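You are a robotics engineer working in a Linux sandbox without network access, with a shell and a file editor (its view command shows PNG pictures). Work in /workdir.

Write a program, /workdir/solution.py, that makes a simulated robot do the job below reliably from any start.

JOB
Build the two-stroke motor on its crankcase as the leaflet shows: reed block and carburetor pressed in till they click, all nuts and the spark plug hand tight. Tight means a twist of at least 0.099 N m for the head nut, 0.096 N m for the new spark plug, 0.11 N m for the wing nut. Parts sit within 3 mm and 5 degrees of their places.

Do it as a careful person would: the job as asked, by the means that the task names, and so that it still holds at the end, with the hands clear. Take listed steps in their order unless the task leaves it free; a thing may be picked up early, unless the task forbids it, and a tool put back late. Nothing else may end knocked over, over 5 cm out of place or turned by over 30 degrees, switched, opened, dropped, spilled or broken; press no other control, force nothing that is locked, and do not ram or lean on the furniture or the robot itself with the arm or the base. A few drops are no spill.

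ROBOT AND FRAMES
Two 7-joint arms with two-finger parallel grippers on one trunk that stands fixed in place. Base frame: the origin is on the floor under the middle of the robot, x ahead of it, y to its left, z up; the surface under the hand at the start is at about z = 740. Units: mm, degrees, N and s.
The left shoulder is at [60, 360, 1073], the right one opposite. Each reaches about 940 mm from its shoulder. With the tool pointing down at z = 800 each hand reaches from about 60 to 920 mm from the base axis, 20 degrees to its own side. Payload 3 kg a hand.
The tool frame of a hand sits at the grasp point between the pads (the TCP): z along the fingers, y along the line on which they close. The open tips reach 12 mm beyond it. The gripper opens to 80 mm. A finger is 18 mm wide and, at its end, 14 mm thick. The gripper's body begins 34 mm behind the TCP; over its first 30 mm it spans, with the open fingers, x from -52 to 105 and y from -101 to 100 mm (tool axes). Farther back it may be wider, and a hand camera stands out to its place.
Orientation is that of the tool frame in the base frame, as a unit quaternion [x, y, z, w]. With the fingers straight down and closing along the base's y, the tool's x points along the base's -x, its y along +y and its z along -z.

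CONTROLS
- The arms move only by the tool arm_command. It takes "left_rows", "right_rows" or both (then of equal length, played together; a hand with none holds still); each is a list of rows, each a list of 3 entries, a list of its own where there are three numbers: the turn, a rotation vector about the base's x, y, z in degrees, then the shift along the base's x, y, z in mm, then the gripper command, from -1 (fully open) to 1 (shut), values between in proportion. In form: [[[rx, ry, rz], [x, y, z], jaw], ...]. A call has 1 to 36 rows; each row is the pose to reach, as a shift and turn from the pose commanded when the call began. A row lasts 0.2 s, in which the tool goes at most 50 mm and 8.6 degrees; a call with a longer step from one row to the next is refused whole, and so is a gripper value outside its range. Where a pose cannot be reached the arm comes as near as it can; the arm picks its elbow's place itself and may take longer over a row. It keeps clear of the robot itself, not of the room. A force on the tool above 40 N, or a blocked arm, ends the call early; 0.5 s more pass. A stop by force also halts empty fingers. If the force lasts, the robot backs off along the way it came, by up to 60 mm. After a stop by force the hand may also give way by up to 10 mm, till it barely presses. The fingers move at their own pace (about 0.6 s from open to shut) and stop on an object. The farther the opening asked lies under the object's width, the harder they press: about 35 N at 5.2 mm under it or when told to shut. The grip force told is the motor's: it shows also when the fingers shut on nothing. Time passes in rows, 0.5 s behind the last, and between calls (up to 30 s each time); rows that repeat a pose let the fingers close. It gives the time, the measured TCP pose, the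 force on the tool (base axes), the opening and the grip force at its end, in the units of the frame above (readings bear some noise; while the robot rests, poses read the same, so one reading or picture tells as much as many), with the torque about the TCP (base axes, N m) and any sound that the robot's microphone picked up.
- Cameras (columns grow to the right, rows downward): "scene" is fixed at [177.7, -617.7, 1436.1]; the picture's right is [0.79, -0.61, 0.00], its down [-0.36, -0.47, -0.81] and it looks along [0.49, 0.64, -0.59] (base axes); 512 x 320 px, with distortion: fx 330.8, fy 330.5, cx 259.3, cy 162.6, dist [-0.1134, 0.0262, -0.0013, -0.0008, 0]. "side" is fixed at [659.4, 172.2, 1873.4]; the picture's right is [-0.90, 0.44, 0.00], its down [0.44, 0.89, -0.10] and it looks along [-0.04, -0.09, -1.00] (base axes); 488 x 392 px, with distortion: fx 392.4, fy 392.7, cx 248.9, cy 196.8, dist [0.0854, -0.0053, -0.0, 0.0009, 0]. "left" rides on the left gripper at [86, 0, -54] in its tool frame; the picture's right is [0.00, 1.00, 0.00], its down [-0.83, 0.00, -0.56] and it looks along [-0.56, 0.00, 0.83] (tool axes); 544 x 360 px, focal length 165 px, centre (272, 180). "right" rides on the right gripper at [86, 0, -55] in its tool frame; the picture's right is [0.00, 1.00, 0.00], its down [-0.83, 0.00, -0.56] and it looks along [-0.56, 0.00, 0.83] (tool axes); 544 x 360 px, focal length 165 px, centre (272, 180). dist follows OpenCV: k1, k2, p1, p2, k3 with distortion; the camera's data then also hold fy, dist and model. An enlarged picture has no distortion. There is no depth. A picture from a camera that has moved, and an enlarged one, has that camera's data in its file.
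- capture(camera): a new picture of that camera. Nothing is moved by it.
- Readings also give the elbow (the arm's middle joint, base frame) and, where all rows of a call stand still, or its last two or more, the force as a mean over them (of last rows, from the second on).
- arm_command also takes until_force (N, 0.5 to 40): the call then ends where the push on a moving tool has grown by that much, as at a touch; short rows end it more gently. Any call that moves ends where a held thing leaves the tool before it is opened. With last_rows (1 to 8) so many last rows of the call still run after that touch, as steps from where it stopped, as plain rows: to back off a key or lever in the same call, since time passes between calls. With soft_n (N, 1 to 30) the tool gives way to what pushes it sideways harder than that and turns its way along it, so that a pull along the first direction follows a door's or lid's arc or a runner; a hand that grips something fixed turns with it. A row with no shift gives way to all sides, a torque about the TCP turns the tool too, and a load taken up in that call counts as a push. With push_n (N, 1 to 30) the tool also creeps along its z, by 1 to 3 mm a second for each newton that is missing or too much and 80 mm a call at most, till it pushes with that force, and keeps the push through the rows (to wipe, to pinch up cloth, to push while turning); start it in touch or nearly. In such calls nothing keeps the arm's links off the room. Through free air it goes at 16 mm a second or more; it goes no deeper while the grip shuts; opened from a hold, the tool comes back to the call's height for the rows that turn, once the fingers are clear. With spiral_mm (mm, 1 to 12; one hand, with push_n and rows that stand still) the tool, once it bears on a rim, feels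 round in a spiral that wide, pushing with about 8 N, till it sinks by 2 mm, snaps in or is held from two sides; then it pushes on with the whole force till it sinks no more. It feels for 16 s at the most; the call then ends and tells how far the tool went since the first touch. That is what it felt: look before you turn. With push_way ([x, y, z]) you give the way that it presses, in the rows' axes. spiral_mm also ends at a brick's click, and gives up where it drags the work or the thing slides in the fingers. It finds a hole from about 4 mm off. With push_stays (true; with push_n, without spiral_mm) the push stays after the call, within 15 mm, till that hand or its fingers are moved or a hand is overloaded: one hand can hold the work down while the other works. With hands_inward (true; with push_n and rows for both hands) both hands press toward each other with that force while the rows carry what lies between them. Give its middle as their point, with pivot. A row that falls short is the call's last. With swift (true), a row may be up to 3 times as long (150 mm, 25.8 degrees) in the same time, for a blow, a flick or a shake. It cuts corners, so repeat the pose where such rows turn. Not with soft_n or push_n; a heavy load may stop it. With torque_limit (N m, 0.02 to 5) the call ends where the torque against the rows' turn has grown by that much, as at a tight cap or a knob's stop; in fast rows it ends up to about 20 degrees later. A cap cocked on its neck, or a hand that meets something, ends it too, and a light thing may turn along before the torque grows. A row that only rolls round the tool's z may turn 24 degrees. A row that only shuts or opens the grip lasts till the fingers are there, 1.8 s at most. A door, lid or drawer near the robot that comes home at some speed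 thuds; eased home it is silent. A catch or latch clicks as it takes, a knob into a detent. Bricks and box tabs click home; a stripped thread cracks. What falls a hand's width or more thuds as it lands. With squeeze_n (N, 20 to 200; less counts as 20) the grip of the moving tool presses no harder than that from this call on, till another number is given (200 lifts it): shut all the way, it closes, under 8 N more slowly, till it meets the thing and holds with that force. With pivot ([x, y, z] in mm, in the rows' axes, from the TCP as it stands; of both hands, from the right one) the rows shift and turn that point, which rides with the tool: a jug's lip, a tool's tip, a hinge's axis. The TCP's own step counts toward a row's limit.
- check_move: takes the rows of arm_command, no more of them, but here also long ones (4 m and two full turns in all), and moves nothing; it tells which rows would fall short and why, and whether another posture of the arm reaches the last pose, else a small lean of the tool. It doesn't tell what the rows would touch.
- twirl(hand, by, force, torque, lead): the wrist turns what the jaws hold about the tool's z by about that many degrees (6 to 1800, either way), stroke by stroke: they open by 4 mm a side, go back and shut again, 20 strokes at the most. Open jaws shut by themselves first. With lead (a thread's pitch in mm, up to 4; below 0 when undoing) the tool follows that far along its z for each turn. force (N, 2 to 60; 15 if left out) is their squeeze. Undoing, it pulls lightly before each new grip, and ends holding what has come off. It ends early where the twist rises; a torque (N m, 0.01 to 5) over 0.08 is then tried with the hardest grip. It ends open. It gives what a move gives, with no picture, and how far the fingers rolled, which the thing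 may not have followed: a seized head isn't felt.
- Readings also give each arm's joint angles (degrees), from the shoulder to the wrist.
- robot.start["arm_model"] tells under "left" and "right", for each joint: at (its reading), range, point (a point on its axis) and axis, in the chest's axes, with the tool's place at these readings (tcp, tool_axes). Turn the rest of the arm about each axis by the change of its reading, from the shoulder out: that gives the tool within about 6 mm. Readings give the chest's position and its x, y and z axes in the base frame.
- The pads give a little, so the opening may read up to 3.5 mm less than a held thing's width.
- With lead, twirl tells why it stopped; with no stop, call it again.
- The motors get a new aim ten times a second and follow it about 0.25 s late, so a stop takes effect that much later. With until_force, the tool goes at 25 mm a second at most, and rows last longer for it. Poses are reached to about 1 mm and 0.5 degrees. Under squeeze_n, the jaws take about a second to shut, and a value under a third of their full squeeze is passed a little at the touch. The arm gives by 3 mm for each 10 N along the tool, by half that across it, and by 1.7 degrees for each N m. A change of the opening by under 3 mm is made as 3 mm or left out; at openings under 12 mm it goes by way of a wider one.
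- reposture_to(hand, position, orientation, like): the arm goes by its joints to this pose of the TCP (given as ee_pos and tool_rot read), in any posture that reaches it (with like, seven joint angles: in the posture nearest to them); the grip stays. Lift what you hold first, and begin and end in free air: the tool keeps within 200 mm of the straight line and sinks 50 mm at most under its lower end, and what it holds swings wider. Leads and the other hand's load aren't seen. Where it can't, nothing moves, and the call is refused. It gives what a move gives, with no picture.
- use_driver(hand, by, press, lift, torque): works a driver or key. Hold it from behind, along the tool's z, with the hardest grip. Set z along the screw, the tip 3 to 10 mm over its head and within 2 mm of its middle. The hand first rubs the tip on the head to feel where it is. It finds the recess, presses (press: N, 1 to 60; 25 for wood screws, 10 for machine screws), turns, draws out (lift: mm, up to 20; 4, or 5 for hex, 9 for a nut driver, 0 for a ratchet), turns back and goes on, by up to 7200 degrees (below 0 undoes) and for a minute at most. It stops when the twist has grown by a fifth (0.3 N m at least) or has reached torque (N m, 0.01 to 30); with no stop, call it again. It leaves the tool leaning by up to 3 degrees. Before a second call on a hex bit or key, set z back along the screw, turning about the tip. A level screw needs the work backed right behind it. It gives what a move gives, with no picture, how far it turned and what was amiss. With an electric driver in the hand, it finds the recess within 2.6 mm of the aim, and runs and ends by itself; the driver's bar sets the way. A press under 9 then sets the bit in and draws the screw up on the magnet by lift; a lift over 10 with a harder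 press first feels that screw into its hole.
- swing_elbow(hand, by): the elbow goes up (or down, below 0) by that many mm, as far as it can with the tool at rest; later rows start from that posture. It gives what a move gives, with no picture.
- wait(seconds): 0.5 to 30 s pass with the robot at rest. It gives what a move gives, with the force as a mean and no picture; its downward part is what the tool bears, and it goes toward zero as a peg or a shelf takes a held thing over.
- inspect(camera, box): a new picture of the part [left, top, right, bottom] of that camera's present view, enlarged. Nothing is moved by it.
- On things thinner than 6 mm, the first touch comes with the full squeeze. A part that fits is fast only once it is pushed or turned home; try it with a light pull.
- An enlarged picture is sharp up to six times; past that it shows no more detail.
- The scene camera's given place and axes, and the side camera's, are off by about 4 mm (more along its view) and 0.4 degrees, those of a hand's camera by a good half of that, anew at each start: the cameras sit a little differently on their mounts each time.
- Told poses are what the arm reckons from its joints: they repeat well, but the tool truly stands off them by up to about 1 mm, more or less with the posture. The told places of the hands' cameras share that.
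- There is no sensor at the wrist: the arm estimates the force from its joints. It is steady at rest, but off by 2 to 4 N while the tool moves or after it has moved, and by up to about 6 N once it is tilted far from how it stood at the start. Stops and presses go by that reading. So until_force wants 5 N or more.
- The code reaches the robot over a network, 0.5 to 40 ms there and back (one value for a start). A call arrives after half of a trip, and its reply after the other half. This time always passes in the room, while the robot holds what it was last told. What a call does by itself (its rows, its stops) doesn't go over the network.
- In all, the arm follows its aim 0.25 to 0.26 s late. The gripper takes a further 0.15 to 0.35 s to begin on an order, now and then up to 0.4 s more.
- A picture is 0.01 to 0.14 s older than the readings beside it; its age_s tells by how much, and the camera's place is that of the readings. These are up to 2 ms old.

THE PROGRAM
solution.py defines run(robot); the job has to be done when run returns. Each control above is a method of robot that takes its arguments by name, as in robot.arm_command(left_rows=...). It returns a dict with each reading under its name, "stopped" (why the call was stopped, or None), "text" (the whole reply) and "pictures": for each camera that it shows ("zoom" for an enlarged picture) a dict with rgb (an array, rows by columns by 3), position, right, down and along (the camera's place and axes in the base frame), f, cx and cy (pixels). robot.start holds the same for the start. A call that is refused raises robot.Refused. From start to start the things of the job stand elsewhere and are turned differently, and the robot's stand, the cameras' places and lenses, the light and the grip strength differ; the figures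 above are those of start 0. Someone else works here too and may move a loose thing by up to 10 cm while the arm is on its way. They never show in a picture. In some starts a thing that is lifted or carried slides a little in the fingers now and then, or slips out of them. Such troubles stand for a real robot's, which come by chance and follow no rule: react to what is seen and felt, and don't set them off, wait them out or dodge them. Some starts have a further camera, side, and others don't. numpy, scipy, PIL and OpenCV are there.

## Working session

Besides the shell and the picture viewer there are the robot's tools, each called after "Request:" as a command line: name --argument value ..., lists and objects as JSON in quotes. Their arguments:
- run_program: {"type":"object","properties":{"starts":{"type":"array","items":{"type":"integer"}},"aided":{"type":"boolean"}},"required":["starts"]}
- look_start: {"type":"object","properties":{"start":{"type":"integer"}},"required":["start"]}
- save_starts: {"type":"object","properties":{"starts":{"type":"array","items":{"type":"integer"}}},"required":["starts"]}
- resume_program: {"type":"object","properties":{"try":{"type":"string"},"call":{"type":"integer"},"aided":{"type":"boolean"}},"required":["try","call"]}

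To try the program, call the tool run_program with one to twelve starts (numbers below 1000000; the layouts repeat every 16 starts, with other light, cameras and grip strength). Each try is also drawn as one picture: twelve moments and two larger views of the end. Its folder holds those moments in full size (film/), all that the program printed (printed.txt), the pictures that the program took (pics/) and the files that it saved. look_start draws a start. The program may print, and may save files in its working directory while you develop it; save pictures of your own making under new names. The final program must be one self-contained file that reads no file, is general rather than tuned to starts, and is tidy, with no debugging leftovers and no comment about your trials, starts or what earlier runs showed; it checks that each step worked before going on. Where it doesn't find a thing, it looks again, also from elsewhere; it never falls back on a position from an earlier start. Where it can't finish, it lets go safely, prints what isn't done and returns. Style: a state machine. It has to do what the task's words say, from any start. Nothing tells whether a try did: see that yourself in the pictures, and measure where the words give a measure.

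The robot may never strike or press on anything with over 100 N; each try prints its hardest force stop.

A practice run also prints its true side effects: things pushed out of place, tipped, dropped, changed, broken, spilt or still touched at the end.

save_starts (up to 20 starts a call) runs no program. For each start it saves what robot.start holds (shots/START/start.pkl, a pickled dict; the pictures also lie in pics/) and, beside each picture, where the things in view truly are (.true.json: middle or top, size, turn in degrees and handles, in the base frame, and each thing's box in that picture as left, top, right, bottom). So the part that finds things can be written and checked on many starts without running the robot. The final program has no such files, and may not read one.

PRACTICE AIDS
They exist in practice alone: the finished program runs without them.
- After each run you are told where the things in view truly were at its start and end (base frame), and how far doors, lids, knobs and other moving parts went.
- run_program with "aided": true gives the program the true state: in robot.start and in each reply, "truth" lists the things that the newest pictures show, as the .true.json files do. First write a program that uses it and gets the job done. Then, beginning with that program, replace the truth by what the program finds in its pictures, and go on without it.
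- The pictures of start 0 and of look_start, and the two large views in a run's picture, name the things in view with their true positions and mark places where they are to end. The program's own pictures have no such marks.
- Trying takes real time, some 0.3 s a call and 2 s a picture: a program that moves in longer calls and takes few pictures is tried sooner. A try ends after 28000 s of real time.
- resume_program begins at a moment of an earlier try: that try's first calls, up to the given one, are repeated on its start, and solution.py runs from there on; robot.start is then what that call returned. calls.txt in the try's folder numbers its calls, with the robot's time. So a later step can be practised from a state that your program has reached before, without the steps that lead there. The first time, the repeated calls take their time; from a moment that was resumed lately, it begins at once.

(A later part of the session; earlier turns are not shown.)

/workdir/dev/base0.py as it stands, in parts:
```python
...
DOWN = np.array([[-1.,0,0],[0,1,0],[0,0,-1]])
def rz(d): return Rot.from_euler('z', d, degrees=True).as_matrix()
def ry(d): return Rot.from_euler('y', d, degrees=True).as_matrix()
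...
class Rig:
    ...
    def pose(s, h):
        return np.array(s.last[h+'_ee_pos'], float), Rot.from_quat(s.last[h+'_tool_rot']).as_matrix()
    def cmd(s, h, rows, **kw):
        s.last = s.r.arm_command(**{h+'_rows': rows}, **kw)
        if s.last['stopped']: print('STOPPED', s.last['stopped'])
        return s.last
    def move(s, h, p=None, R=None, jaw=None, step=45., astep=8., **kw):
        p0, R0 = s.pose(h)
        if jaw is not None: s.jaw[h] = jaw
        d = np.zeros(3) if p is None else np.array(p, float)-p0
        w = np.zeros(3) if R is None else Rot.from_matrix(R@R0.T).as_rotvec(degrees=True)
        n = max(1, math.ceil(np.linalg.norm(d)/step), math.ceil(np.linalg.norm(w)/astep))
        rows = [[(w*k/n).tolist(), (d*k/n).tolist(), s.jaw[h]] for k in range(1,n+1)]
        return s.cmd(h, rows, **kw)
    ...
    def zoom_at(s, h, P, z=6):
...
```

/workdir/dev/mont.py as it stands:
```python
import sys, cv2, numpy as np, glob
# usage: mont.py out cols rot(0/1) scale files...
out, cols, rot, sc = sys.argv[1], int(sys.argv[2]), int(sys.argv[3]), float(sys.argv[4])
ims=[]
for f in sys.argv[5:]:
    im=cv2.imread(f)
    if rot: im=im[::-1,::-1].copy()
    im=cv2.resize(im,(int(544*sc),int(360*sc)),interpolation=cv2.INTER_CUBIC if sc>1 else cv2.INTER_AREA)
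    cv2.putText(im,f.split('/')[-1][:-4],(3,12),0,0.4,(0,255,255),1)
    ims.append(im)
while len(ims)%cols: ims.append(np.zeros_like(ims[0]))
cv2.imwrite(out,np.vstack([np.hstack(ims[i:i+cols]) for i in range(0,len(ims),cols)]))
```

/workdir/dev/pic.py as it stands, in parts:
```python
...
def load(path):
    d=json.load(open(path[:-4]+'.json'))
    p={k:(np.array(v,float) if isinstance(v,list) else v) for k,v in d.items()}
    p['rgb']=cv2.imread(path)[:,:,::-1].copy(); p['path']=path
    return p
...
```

Request:
run_program --starts '[0]' --aided true

```text
start 0: the program ran to its end; ended at 297 s after 302 calls; force stops 0; side effects: none; picture: runs/005_start0/film.png
truly, at the start (base frame, mm): base gasket middle [676.0, 365.0, 761.0], turned -98.0 degrees; finned cylinder middle [785.0, 240.0, 766.0], turned -101.0 degrees; head gasket middle [659.0, 246.0, 761.0], turned -98.0 degrees; cylinder head middle [776.0, 393.0, 754.0], turned -99.0 degrees; head washer middle [607.0, 390.0, 760.0], turned -98.0 degrees; head washer middle [599.0, 340.0, 760.0], turned -98.0 degrees; head washer middle [592.0, 291.0, 760.0], turned -98.0 degrees; head washer middle [585.0, 241.0, 760.0], turned -98.0 degrees; filter dish middle [754.0, -153.0, 745.0], turned -104.0 degrees; pleated filter middle [804.0, -238.0, 754.0], turned -108.0 degrees; filter cover middle [721.0, -350.0, 745.0], turned -101.0 degrees; head nut middle [603.0, -137.0, 746.0], turned -53.0 degrees; head nut middle [674.0, -187.0, 746.0], turned -42.0 degrees; head nut middle [648.0, -97.0, 746.0], turned -31.0 degrees; head nut middle [614.0, -288.0, 746.0], turned -33.0 degrees; new spark plug middle [929.0, -164.0, 789.0], turned -106.0 degrees
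truly, at the end (base frame, mm): base gasket middle [676.0, 365.0, 761.0], turned -98.0 degrees; finned cylinder middle [785.0, 240.0, 766.0], turned -101.0 degrees; head gasket middle [659.0, 246.0, 761.0], turned -98.0 degrees; cylinder head middle [776.0, 393.0, 754.0], turned -99.0 degrees; head washer middle [607.0, 390.0, 760.0], turned -98.0 degrees; head washer middle [599.0, 340.0, 760.0], turned -98.0 degrees; filter dish middle [754.0, -153.0, 745.0], turned -104.0 degrees; pleated filter middle [804.0, -238.0, 754.0], turned -108.0 degrees; filter cover middle [721.0, -350.0, 745.0], turned -101.0 degrees; head nut middle [603.0, -137.0, 746.0], turned -53.0 degrees; head nut middle [674.0, -187.0, 746.0], turned -42.0 degrees; head nut middle [648.0, -97.0, 746.0], turned -31.0 degrees; head nut middle [614.0, -288.0, 746.0], turned -33.0 degrees; new spark plug middle [929.0, -164.0, 789.0], turned -106.0 degrees; reed block middle [910.0, -227.0, 766.0], turned -106.0 degrees; small carburetor middle [886.0, -310.0, 804.0], turned -106.0 degrees
0.2] [-0.2   0.16 -0.2 ]
27 right [ 823.    79.  1000.5] [-60.7 -82.2  34.1] [ 0.11 -0.11  0.11]
28 right [713.   79.  960.5] [ 0.  -0.6  0.7] [0.   0.   0.11]
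29 right [725.   58.2 960.5] [ 0.6 -0.6 -1.1] [0.17 0.63 0.26]
30 right [721.6  97.4 960.5] [-2.  -3.3  2.3] [0.   0.   3.48]
31 right [824.  -25.  915.5] [-79.3  82.7  46.2] [  0.35  -0.12 -33.61]
32 right [734.  -25.  905.5] [-0.6  0.1 -0.4] [0.11 0.46 0.46]
33 right [737.3 -28.9 905.5] [-0.  -0.4 -0.8] [0.   0.   0.02]
34 right [701.   35.  995.5] [-0.4  0.7 -1.2] [ 0.    0.   -0.23]
35 right [1011.7 -187.7  925.5] [-223.8  156.    49.2] [ 0.26  0.2  11.53]
36 right [ 896.3 -154.6  875.5] [-94.3  98.6  82.7] [0.24 0.08 9.23]
37 right [ 907.  -202.1  875.5] [-95.  124.3  71.9] [  0.37   0.08 -57.36]
38 right [ 873.  -147.9  835.8] [ 0.8 -0.5 -0. ] [-0.17  0.04 -0.24]
39 right [ 992.7 -250.7  905.5] [-84.6  69.8  14.9] [ -5.84 -20.    -0.13]
40 right [ 877.3 -217.6  855.5] [20.3 27.1 52.6] [ -4.   -15.22  -0.13]
41 right [ 888.  -265.1  855.5] [-2.  34.4 45.1] [  3.18  -7.84 -34.93]
42 right [ 854.  -210.9  815.8] [ 0.4 -0.5  0.7] [-0.24  0.19  0.1 ]
43 right [ 968.7 -333.7  940.5] [-58.7  63.1 -10.4] [ -4.29 -14.83   0.23]
44 right [ 853.3 -300.6  890.5] [-0.   0.   0.6] [0.13 0.1  0.26]
45 right [ 864.  -348.1  890.5] [-0.1  0.1  0.6] [ 0.06 -0.1  -0.16]
46 right [ 830.  -293.9  850.8] [-0.3  1.  -1. ] [ 0.02  0.01 -0.07]
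47 right [ 836.7 -176.7  820.5] [ 0.2  0.3 -0.1] [-0.21  0.15  0.13]
48 right [ 750.2 -151.9  800.5] [-0.3  1.  -0.2] [ 0.11 -0.02  0.26]
49 right [ 752.  -156.5  800.5] [-0.3  0.7  0.4] [-0.02  0.26  0.1 ]
50 right [ 886.7 -261.7  829.5] [-28.8  18.6  27.4] [ 0.03  0.23 13.82]
51 right [ 800.2 -236.9  809.5] [ 0.2  0.2 -0.6] [0.   0.   0.26]
52 right [ 802.  -241.5  809.5] [ 0.3 -0.3 -0.2] [-0.06  0.1   0.  ]
53 right [ 803.7 -373.7  820.5] [-1.1 -0.1 -2.1] [0.19 0.55 0.13]
54 right [ 717.2 -348.9  800.5] [0.3 0.2 1. ] [-0.02 -0.11  0.02]
55 right [ 719.  -353.5  800.5] [-0.9  0.2 -0.2] [ 0.02 -0.26  0.1 ]
56 right [ 747.7 -388.7  823.5] [-0.5  0.7  0. ] [-0.36 -0.07  0.26]
57 right [ 661.2 -363.9  803.5] [-0.6 -0.2  0.2] [-0.02 -0.11 -0.21]
58 right [ 663.  -368.5  803.5] [ 0.  -0.6  0.1] [-0.18 -0.37 -0.1 ]
59 right [ 696.7 -311.7  821.5] [-0.2  0.   0.4] [-0.03 -0.23  0.13]
60 right [ 610.2 -286.9  801.5] [ 0.2 -0.1 -0.7] [-0.18  0.37 -0.44]
61 right [ 612.  -291.5  801.5] [ 0.3 -0.8  0. ] [ 0.18  0.37 -0.16]
62 right [ 645.2 -359.3  786.2] [-0.1  0.3  0.1] [0.05 0.23 0.02]
```

```bash
cd /workdir; head -28 runs/005_start0/printed.txt; python3 dev/mont.py pics/m.png 4 1 0.9 $(ls runs/005_start0/pics/*zoom.png | sort | sed -n '24,43p')
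```

```text
0 left [761.2 353.  836.5] [0.4 0.1 1. ] [0.   0.   0.09]
1 left [681.9 364.2 816.5] [ 0.8  0.4 -0.4] [-0.01 -0.11  0.09]
2 left [705.6 400.2 826.5] [0.4 0.2 0.3] [ 0.36  0.04 -0.31]
3 left [691.7 321.8 826.5] [ 0.2 -0.1  0. ] [-0.04 -0.25  0.36]
4 left [665.6 366.5 829.2] [ 0.  -0.4 -0. ] [-0.3  -0.3  -0.32]
5 left [730.4 357.4 805.3] [-0.4  0.2 -0.2] [ 0.09 -0.22 -0.01]
6 left [721.6 358.6 926.5] [ 0.  -0.4  0.9] [-0.23  0.02 -0.15]
7 left [744.2 234.  836.5] [-1.1 -0.5 -0.6] [0.24 0.1  0.09]
8 left [655.  246.6 821.5] [-0.2  0.5 -1.3] [-0.13 -0.22  0.09]
9 left [657.6 242.2 821.5] [-0.  -0.1 -0.4] [-0.16  0.03  0.05]
10 left [659.  250.  821.5] [-0.2 -0.3  0.3] [-0.08  0.08 -0.  ]
11 left [677.2 279.  816.5] [-0.1  0.7 -0.7] [-0.02 -0.23 -0.26]
12 left [588.  291.6 801.5] [ 0.3 -0.1 -0.3] [-0.08  0.47  0.09]
13 left [590.6 287.2 801.5] [ 0.1 -0.2  0. ] [ 0.06  0.32 -0.2 ]
14 left [592.  295.  801.5] [0.1 1.4 0.2] [-0.32 -0.    0.16]
15 left [861.2 381.  840.5] [ 0.1  0.2 -0.4] [ 0.01  0.11 -0.14]
16 left [772.  393.6 825.5] [ 0.4  0.9 -0.1] [ 0.24  0.21 -0.02]
17 left [774.6 389.2 825.5] [ 0.3 -0.6  0.4] [ 0.13 -0.19  0.05]
18 left [776.  397.  825.5] [ 0.  -0.3  1.1] [ 0.16  0.   -0.  ]
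19 left [870.2 228.  870.5] [-10.4  13.4  25.1] [-0.26 -0.44 -6.48]
20 left [781.  240.6 855.5] [ 0.3 -0.1 -0.3] [-0.11  0.12  0.2 ]
21 left [783.6 236.2 855.5] [-0.2 -0.  -0.5] [-0.29  0.22  0.05]
22 left [785.  244.  855.5] [ 0.1  0.5 -0.2] [-0.    0.32 -0.08]
23 left [ 823.    79.  1000.5] [-9.8 29.7 -4.4] [  0.11   0.23 -15.4 ]
24 left [713.   79.  960.5] [-0.1  0.  -0.4] [-0.11  0.   -0.11]
25 left [725.   99.8 960.5] [0.2 0.  0.1] [-0.06 -0.1   0.16]
26 left [721.6  60.6 960.5] [-0.2 -0.1 -0.2] [-0.2   0.16 -0.2 ]
27 right [ 823.    79.  1000.5] [-60.7 -82.2  34.1] [ 0.11 -0.11  0.11]
```

View /workdir/pics/m.png

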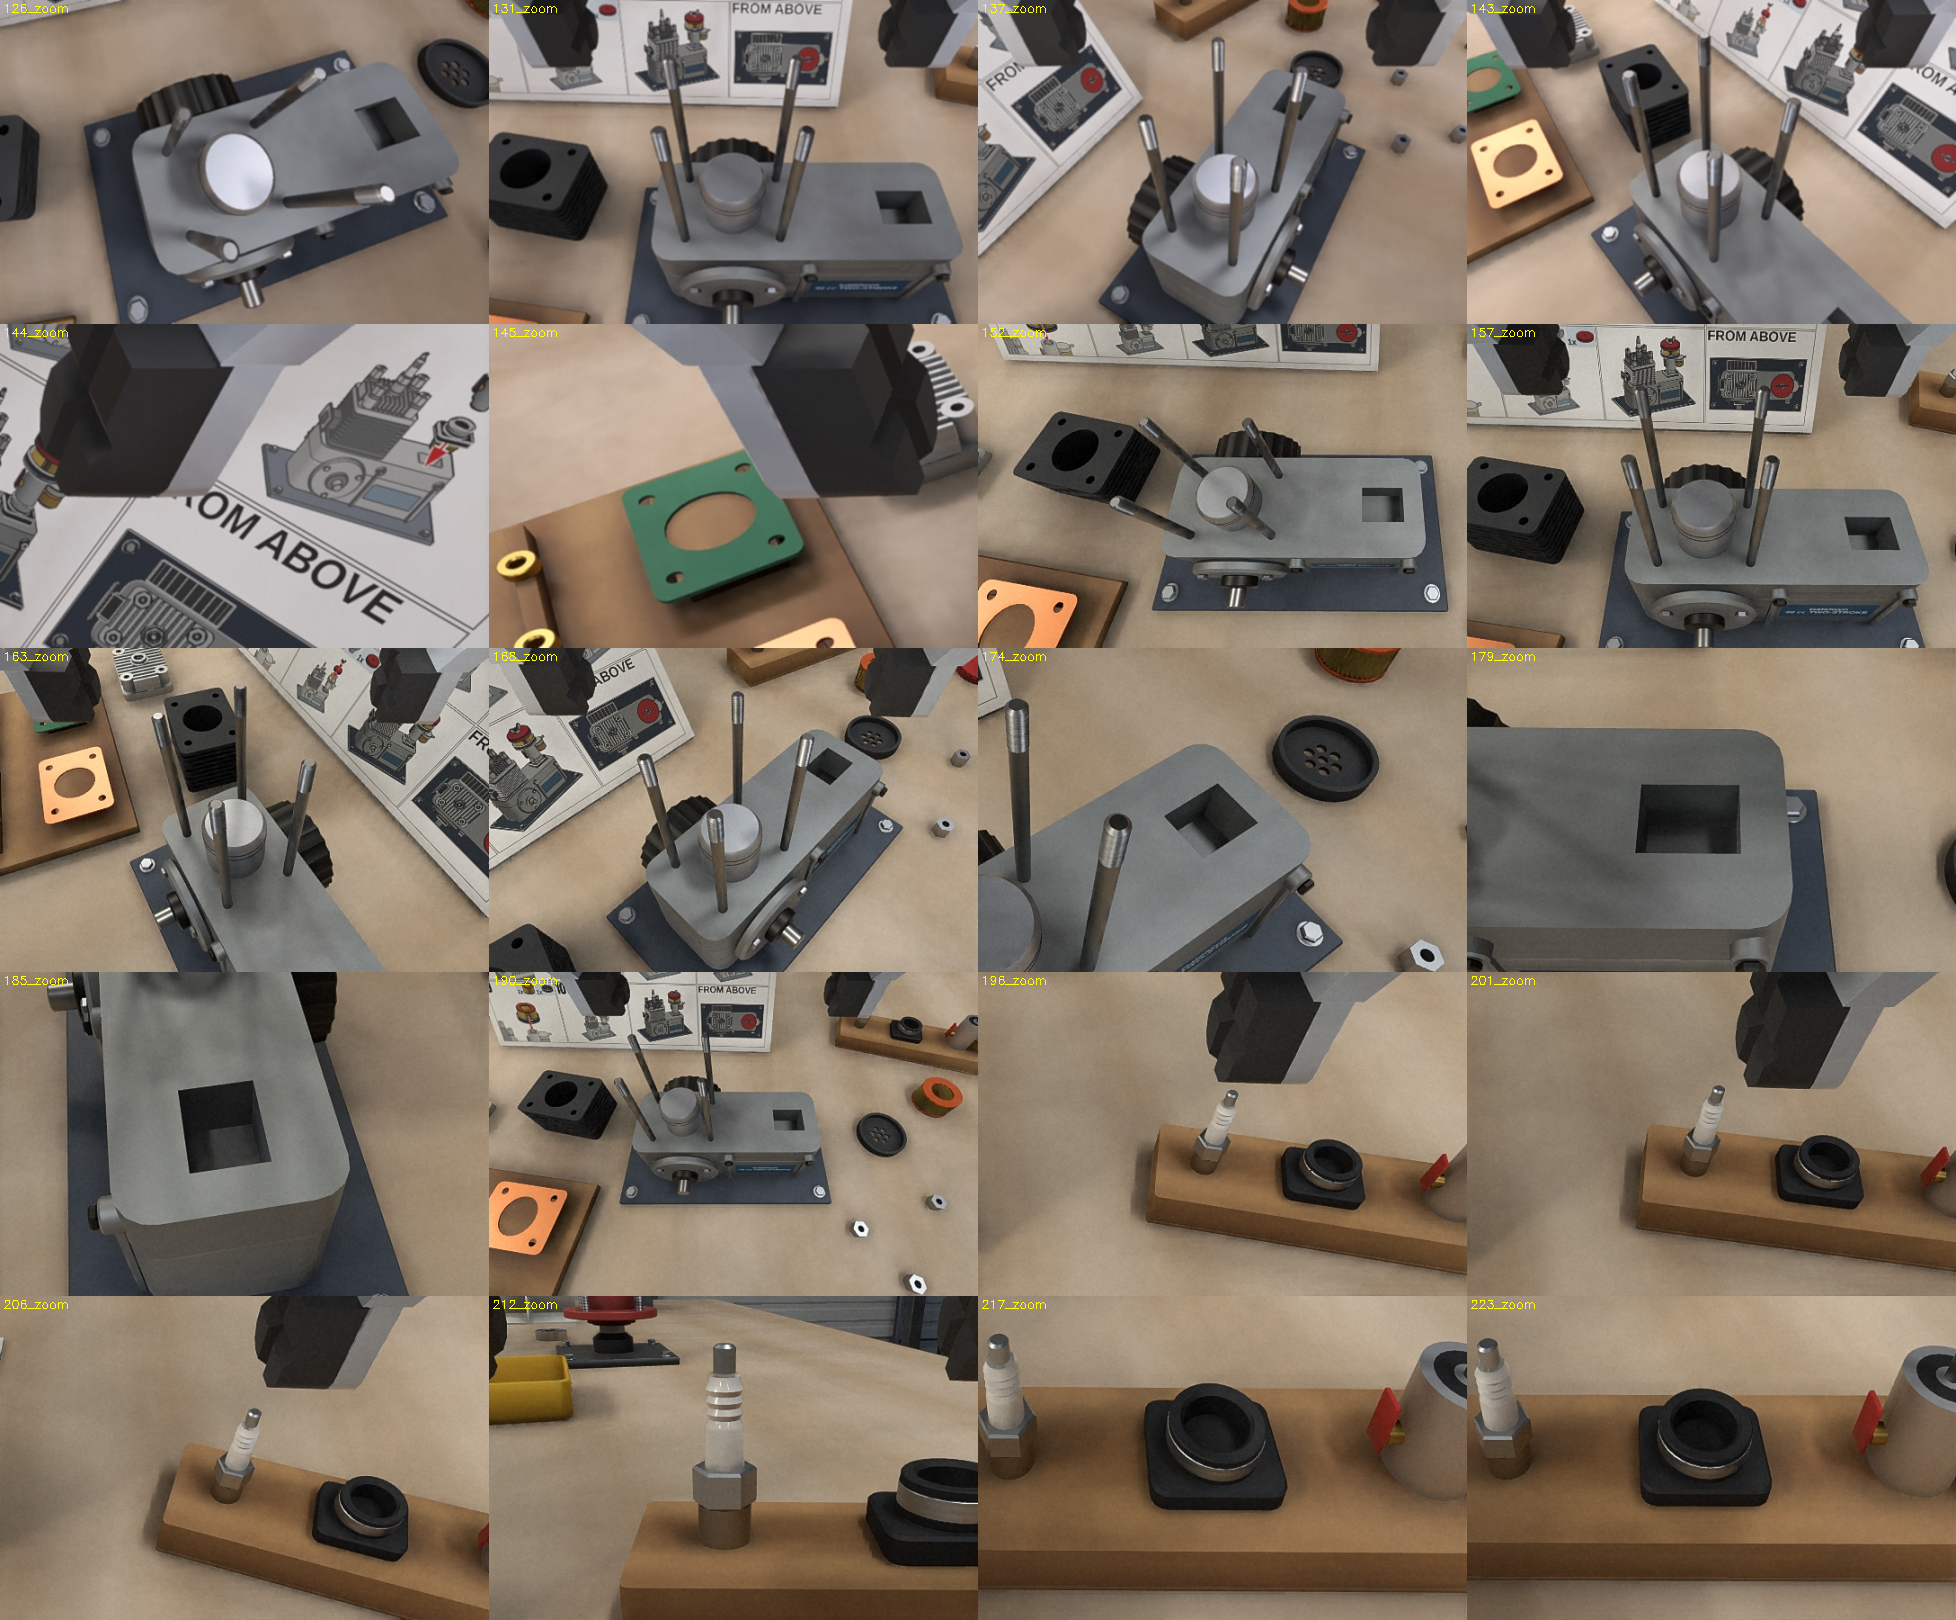

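```bash
cd /workdir; python3 dev/mont.py pics/m.png 3 1 1 $(ls runs/005_start0/pics/*zoom.png | sort | sed -n '45,49p;52p;55p;58p;59,62p;65p')
python3 -c "
import pickle,numpy as np
d=pickle.load(open('shots/0/start.pkl','rb'))
"
```

```text
(no output)
```

View /workdir/pics/m.png

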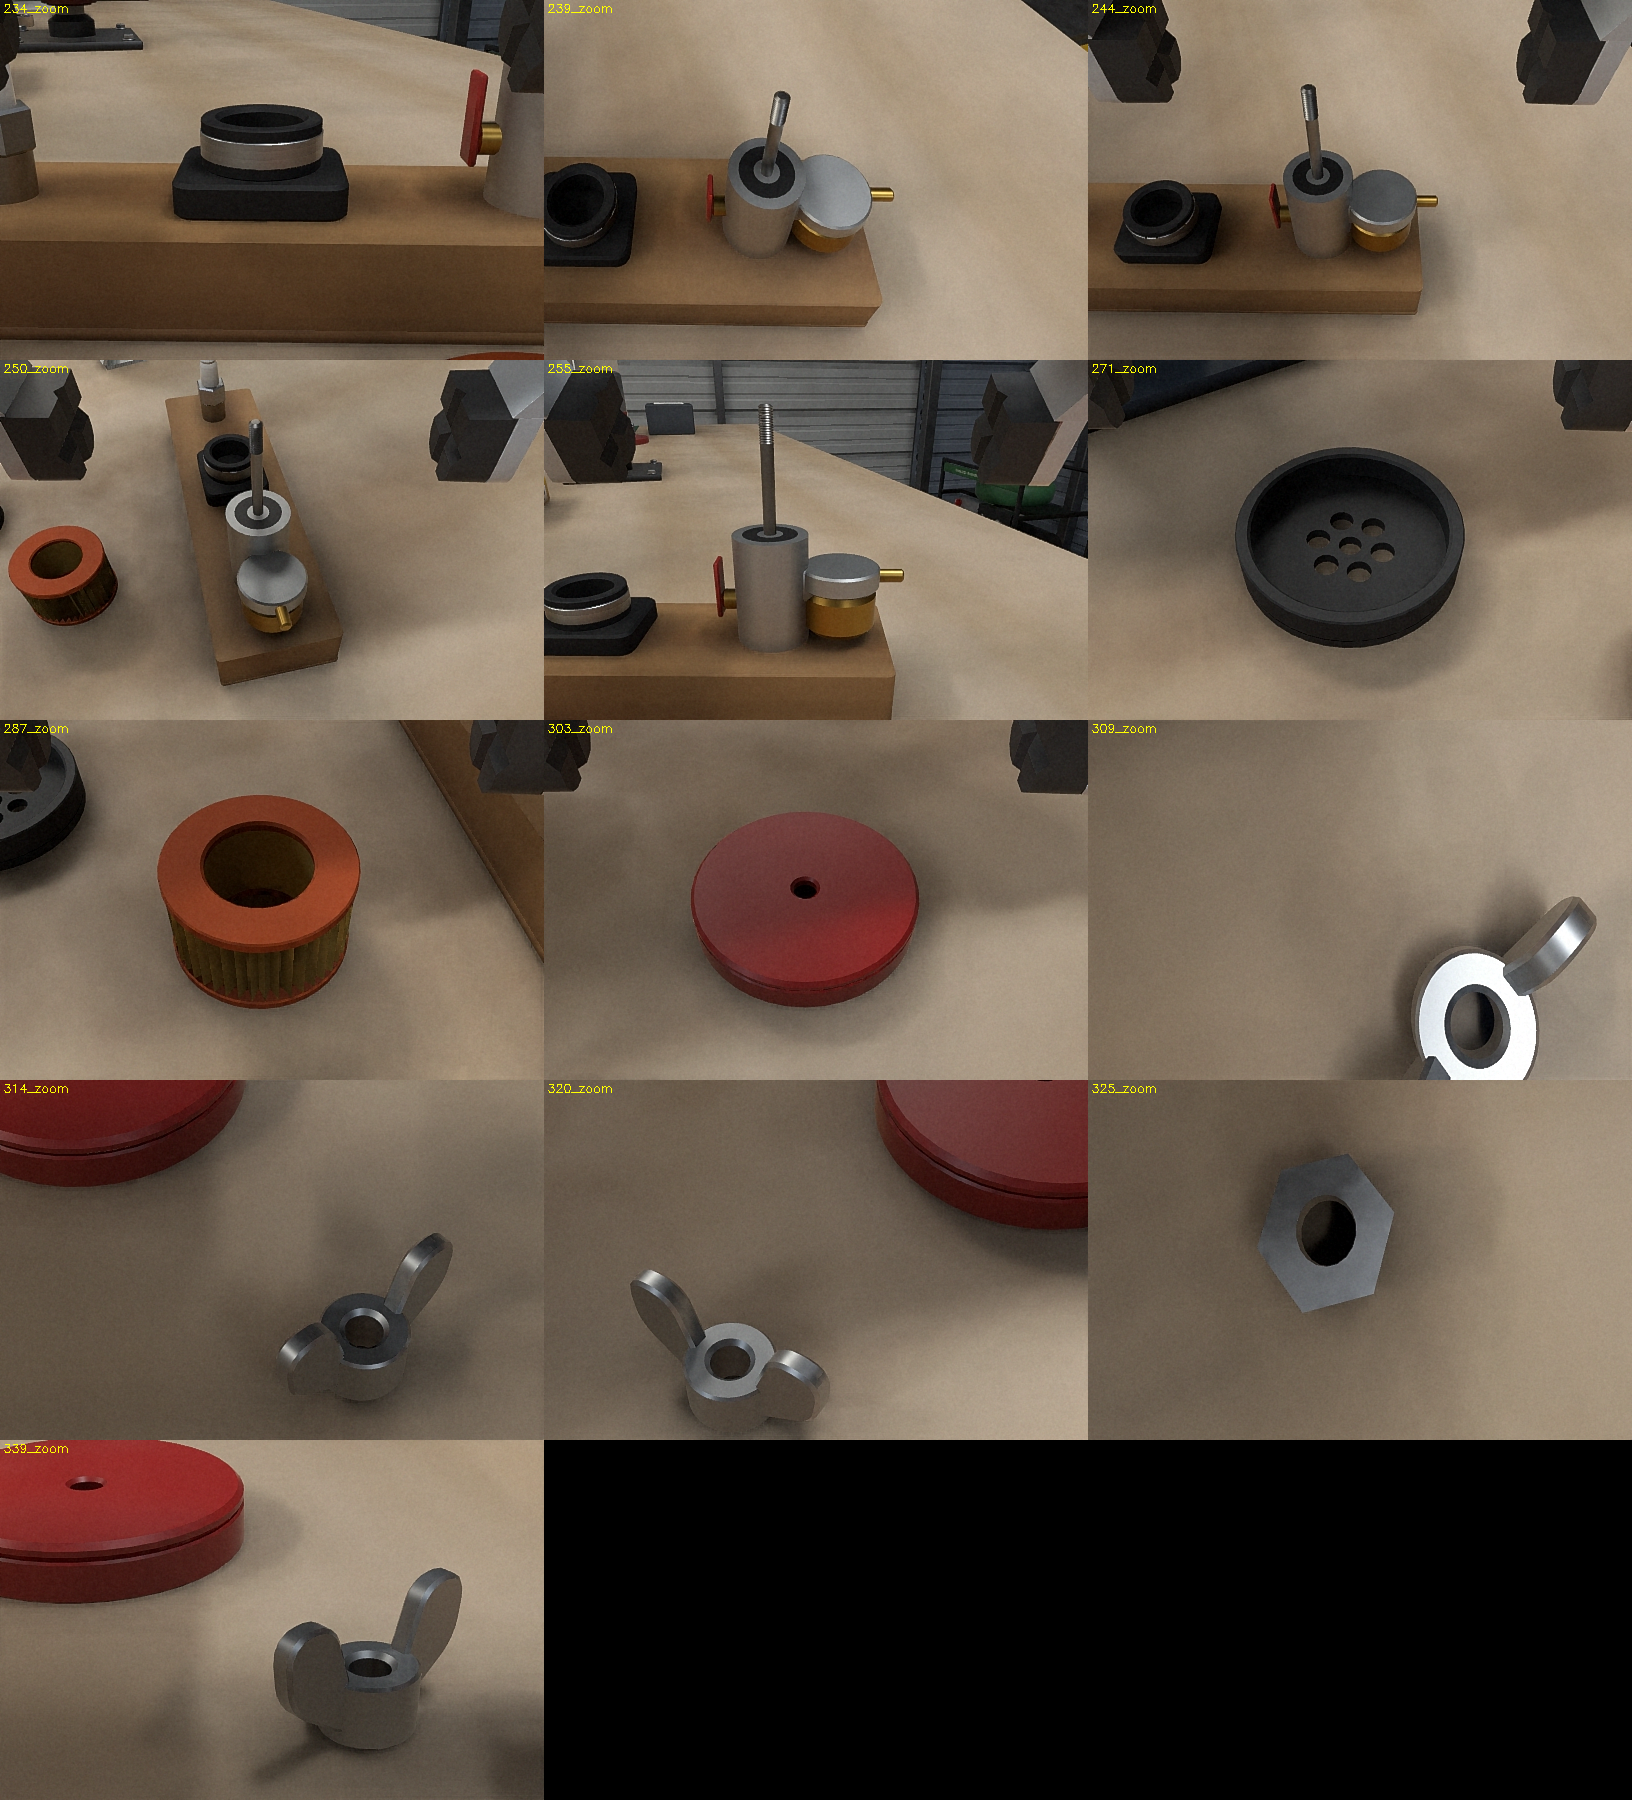

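```bash
cd /workdir; cat dev/base0.py > solution.py; cat >> solution.py <<'EOF'
def run(robot):
    np.set_printoptions(precision=2,suppress=True,linewidth=200)
    g = Rig(robot)
    g.move('left',[720,90,980],rz(-90)@DOWN)
    h='left'
    def st(tag):
        p,R=g.pose(h); print(tag,p-p0,Rot.from_matrix(R@R0.T).as_rotvec(degrees=True),g.last[h+'_wrist_force'],g.last['time'],g.last[h+'_joint angles'])
    p0,R0=g.pose(h)
    for k in range(2):
        g.last=robot.wait(seconds=1); st('wait')
    c=np.zeros(3)
    for d in [[.3,0,0]]*4+[[-.3,0,0]]*4+[[0,.3,0]]*3+[[0,-.3,0]]*3+[[0,0,0]]*2+[[0,0,-2]]*3+[[0,0,6]]+[[0,0,-20],[0,0,20],[20,0,0],[-20,0,0],[0,20,0],[0,-20,0]]:
        c+=d
        g.cmd(h,[[[0,0,0],list(map(float,d)),-1]]); st(str(c))
    g.cmd(h,[[[0,0,0],[0,0,-2.*k],-1] for k in range(1,11)]); st('slow down')
    g.cmd(h,[[[0,0,0],[0,0,0],-1]]*4); st('still')
    g.cmd(h,[[[0,0,0],[0,0,2.*k],-1] for k in range(1,11)]+[[[0,0,0],[0,0,20],-1]]*3); st('slow up')
    for j in (0,0.5,0.6,1,-1):
        g.cmd(h,[[[0,0,0],[0,0,0],j]]); print(j,g.last['left_finger_gap'],g.last['left_finger_force'],g.last['time'])
    # look at the left gripper with the right camera
    g.move('left',[560,130,1000],rz(0)@DOWN)
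    Rr=rz(90)@ry(-50)@DOWN
    g.move('right',[560,-120,1060],Rr)
    for yaw in (0,-45,-90,90):
        g.move('left',[560,130,1000],rz(yaw)@DOWN)
        print(yaw,g.pose('left'))
        g.zoom_at('right',[560,130,1050],2.2)
EOF
```

```text
(no output)
```

Request:
run_program --starts '[16]' --aided true

```text
start 16: the program ran to its end; ended at 55 s after 47 calls; force stops 0; side effects: none; picture: runs/006_start16/film.png
truly, at the start (base frame, mm): base gasket middle [676.0, 365.0, 761.0], turned -98.0 degrees; finned cylinder middle [785.0, 240.0, 766.0], turned -101.0 degrees; head gasket middle [659.0, 246.0, 761.0], turned -98.0 degrees; cylinder head middle [776.0, 393.0, 754.0], turned -99.0 degrees; head washer middle [607.0, 390.0, 760.0], turned -98.0 degrees; head washer middle [599.0, 340.0, 760.0], turned -98.0 degrees; head washer middle [592.0, 291.0, 760.0], turned -98.0 degrees; head washer middle [585.0, 241.0, 760.0], turned -98.0 degrees; filter dish middle [754.0, -153.0, 745.0], turned -104.0 degrees; pleated filter middle [804.0, -238.0, 754.0], turned -108.0 degrees; filter cover middle [721.0, -350.0, 745.0], turned -101.0 degrees; head nut middle [603.0, -137.0, 746.0], turned -53.0 degrees; head nut middle [674.0, -187.0, 746.0], turned -42.0 degrees; head nut middle [648.0, -97.0, 746.0], turned -31.0 degrees; head nut middle [614.0, -288.0, 746.0], turned -33.0 degrees; new spark plug middle [929.0, -164.0, 789.0], turned -106.0 degrees
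truly, at the end (base frame, mm): base gasket middle [676.0, 365.0, 761.0], turned -98.0 degrees; finned cylinder middle [785.0, 240.0, 766.0], turned -101.0 degrees; head gasket middle [659.0, 246.0, 761.0], turned -98.0 degrees; cylinder head middle [776.0, 393.0, 754.0], turned -99.0 degrees; head washer middle [607.0, 390.0, 760.0], turned -98.0 degrees; head washer middle [599.0, 340.0, 760.0], turned -98.0 degrees; head washer middle [592.0, 291.0, 760.0], turned -98.0 degrees; head washer middle [585.0, 241.0, 760.0], turned -98.0 degrees; filter dish middle [754.0, -153.0, 745.0], turned -104.0 degrees; pleated filter middle [804.0, -238.0, 754.0], turned -108.0 degrees; filter cover middle [721.0, -350.0, 745.0], turned -101.0 degrees; head nut middle [603.0, -137.0, 746.0], turned -53.0 degrees; head nut middle [674.0, -187.0, 746.0], turned -42.0 degrees; head nut middle [648.0, -97.0, 746.0], turned -31.0 degrees; head nut middle [614.0, -288.0, 746.0], turned -33.0 degrees; new spark plug middle [929.0, -164.0, 789.0], turned -106.0 degrees
.7 0.3] [-0.08 -0.08  0.24] [-1.0, 0.3, -0.4] 15.2 [10.8, 35.0, 14.8, 82.8, -9.4, 63.5, -62.8]
[-0. -0.  0.] [-0.7  0.   0.6] [-0.08 -0.08  0.24] [-0.5, 0.4, -0.4] 15.9 [10.8, 34.9, 14.9, 82.9, -9.4, 63.4, -62.7]
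[-0. -0.  0.] [-0.7  0.1  0.6] [-0.08 -0.08  0.24] [-0.4, 0.4, -0.5] 16.6 [10.8, 34.9, 14.9, 82.9, -9.4, 63.4, -62.7]
[-0. -0.  0.] [-0.7  0.1  0.6] [-0.08 -0.08  0.24] [-0.5, 0.5, -0.5] 17.4 [10.8, 34.9, 14.9, 82.9, -9.4, 63.4, -62.8]
[-0. -0. -2.] [ 0.1 -0.5 -2. ] [-0.08 -0.08  0.24] [-0.9, 0.3, 0.4] 18.1 [10.9, 35.2, 14.8, 82.9, -9.5, 63.2, -62.7]
[-0. -0. -4.] [-0.1 -0.2 -4. ] [-0.08 -0.08  0.24] [-1.3, 0.8, 1.0] 18.8 [10.9, 35.3, 14.8, 83.0, -9.5, 63.0, -62.7]
[-0. -0. -6.] [ 0.  -0.1 -6.4] [-0.08 -0.08  0.24] [-0.5, 0.5, 1.4] 19.5 [10.9, 35.4, 14.8, 83.1, -9.6, 62.8, -62.7]
[-0. -0.  0.] [-0.1  0.   0. ] [-0.08 -0.08  0.24] [-0.3, 0.7, -1.4] 20.2 [10.8, 35.0, 14.9, 82.8, -9.5, 63.4, -62.7]
[ -0.  -0. -20.] [  0.   -0.3 -19.5] [-0.08 -0.08  0.24] [-0.4, 0.3, -0.5] 20.9 [10.9, 36.2, 14.7, 83.8, -9.8, 61.2, -62.5]
[-0. -0.  0.] [ 0.1  0.  -0.6] [-0.08  0.08  0.24] [0.2, 0.7, -1.2] 21.6 [10.8, 35.1, 14.9, 82.8, -9.5, 63.4, -62.7]
[20. -0.  0.] [19.7 -0.3 -0.1] [-0.08  0.08  0.24] [0.2, 0.7, -0.9] 22.5 [11.3, 39.0, 14.5, 76.2, -9.9, 66.1, -63.5]
[ 0. -0.  0.] [ 0.3  0.5 -0.5] [-0.08 -0.24  0.4 ] [1.9, 0.6, -1.0] 23.2 [10.8, 35.0, 14.9, 82.9, -9.6, 63.3, -62.7]
[ 0. 20.  0.] [-0.4 19.2 -0.1] [-0.08 -0.08  0.24] [0.4, 0.2, -0.8] 23.9 [9.1, 33.5, 14.8, 85.2, -9.1, 62.4, -64.3]
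[0. 0. 0.] [0.1 0.3 0. ] [-0.08 -0.08  0.24] [-0.1, 1.8, -0.3] 24.6 [10.8, 35.1, 15.0, 82.7, -9.6, 63.5, -62.6]
slow down [  0.2  -0.3 -19.7] [-0.08 -0.08  0.24] [-0.3, 0.7, 1.3] 27.1 [10.8, 36.3, 14.8, 83.7, -9.9, 61.3, -62.5]
still [  0.2  -0.3 -19.4] [-0.08 -0.08  0.24] [-0.3, 0.7, 1.4] 28.4 [10.8, 36.3, 14.8, 83.7, -9.9, 61.3, -62.5]
slow up [0.2 0.1 0.4] [-0.08 -0.08  0.24] [-0.4, 0.7, -1.2] 31.6 [10.7, 35.1, 15.0, 82.7, -9.6, 63.5, -62.7]
0 40.0 0.1 32.7
0.5 20.0 0.1 33.8
0.6 15.9 0.0 35.0
1 0.0 30.0 36.1
-1 80.0 0.0 37.4
0 (array([ 560.3,  130.6, 1000.7]), array([[-1.,  0.,  0.],
       [-0.,  1., -0.],
       [-0., -0., -1.]]))
-45 (array([560.2, 129.4, 999.8]), array([[-0.71,  0.71, -0.  ],
       [ 0.71,  0.71,  0.  ],
       [ 0.  , -0.  , -1.  ]]))
-90 (array([ 560.3,  129.9, 1000. ]), array([[ 0.,  1.,  0.],
       [ 1., -0.,  0.],
       [ 0., -0., -1.]]))
90 (array([559.4, 130.4, 999.8]), array([[-0., -1.,  0.],
       [-1.,  0., -0.],
       [ 0., -0., -1.]]))
```

```bash
cd /workdir; head -17 runs/006_start16/printed.txt | cut -c1-90; python3 dev/mont.py pics/m.png 2 1 1.3 $(ls runs/006_start16/pics/*zoom.png | sort)
```

```text
wait [ 0.   0.2 -0.1] [-0.08 -0.08  0.24] [-1.6, 1.2, -0.1] 4.5 [10.8, 35.0, 14.8, 82.8, -
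wait [ 0.   0.1 -0.1] [-0.08 -0.08  0.24] [-1.6, 1.2, -0.2] 6.0 [10.8, 35.0, 14.8, 82.8, -
[0.3 0.  0. ] [ 0.   0.2 -0.1] [-0.08 -0.08  0.24] [-1.6, 1.1, -0.2] 6.7 [10.8, 35.0, 14.8
[0.6 0.  0. ] [ 0.   0.2 -0.1] [-0.08 -0.08  0.24] [-1.6, 1.2, -0.2] 7.4 [10.8, 35.0, 14.8
[0.9 0.  0. ] [0.8 0.  0.2] [-0.08 -0.08  0.24] [-0.5, 0.1, -0.6] 8.1 [10.9, 35.2, 14.8, 8
[1.2 0.  0. ] [1.  0.  0.2] [-0.08 -0.08  0.24] [-0.5, 0.1, -0.9] 8.8 [10.9, 35.2, 14.8, 8
[0.9 0.  0. ] [0.9 0.  0.2] [-0.08 -0.08  0.24] [-0.5, 0.1, -0.8] 9.5 [10.9, 35.2, 14.8, 8
[0.6 0.  0. ] [1.  0.  0.2] [-0.08 -0.08  0.24] [-0.5, 0.1, -0.8] 10.2 [10.9, 35.2, 14.8, 
[0.3 0.  0. ] [1.  0.  0.2] [-0.08 -0.08  0.24] [-0.5, 0.1, -0.9] 10.9 [10.9, 35.2, 14.8, 
[-0.  0.  0.] [ 0.1 -0.7  0.2] [-0.08 -0.08  0.24] [-0.1, 0.6, -0.8] 11.7 [10.9, 35.1, 14.
[-0.   0.3  0. ] [-0.7  0.2  0.3] [-0.08 -0.08  0.24] [-0.3, 0.3, -0.7] 12.4 [10.8, 34.9, 
[-0.   0.6  0. ] [0.1 0.8 0.3] [-0.08 -0.08  0.24] [-1.1, 0.3, -0.4] 13.1 [10.8, 35.0, 14.
[-0.   0.9  0. ] [0.1 0.7 0.3] [-0.08 -0.08  0.24] [-1.0, 0.2, -0.4] 13.8 [10.8, 35.0, 14.
[-0.   0.6  0. ] [0.1 0.7 0.3] [-0.08 -0.08  0.24] [-1.0, 0.3, -0.4] 14.5 [10.8, 35.0, 14.
[-0.   0.3  0. ] [0.1 0.7 0.3] [-0.08 -0.08  0.24] [-1.0, 0.3, -0.4] 15.2 [10.8, 35.0, 14.
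[-0. -0.  0.] [-0.7  0.   0.6] [-0.08 -0.08  0.24] [-0.5, 0.4, -0.4] 15.9 [10.8, 34.9, 14.
[-0. -0.  0.] [-0.7  0.1  0.6] [-0.08 -0.08  0.24] [-0.4, 0.4, -0.5] 16.6 [10.8, 34.9, 14.
```

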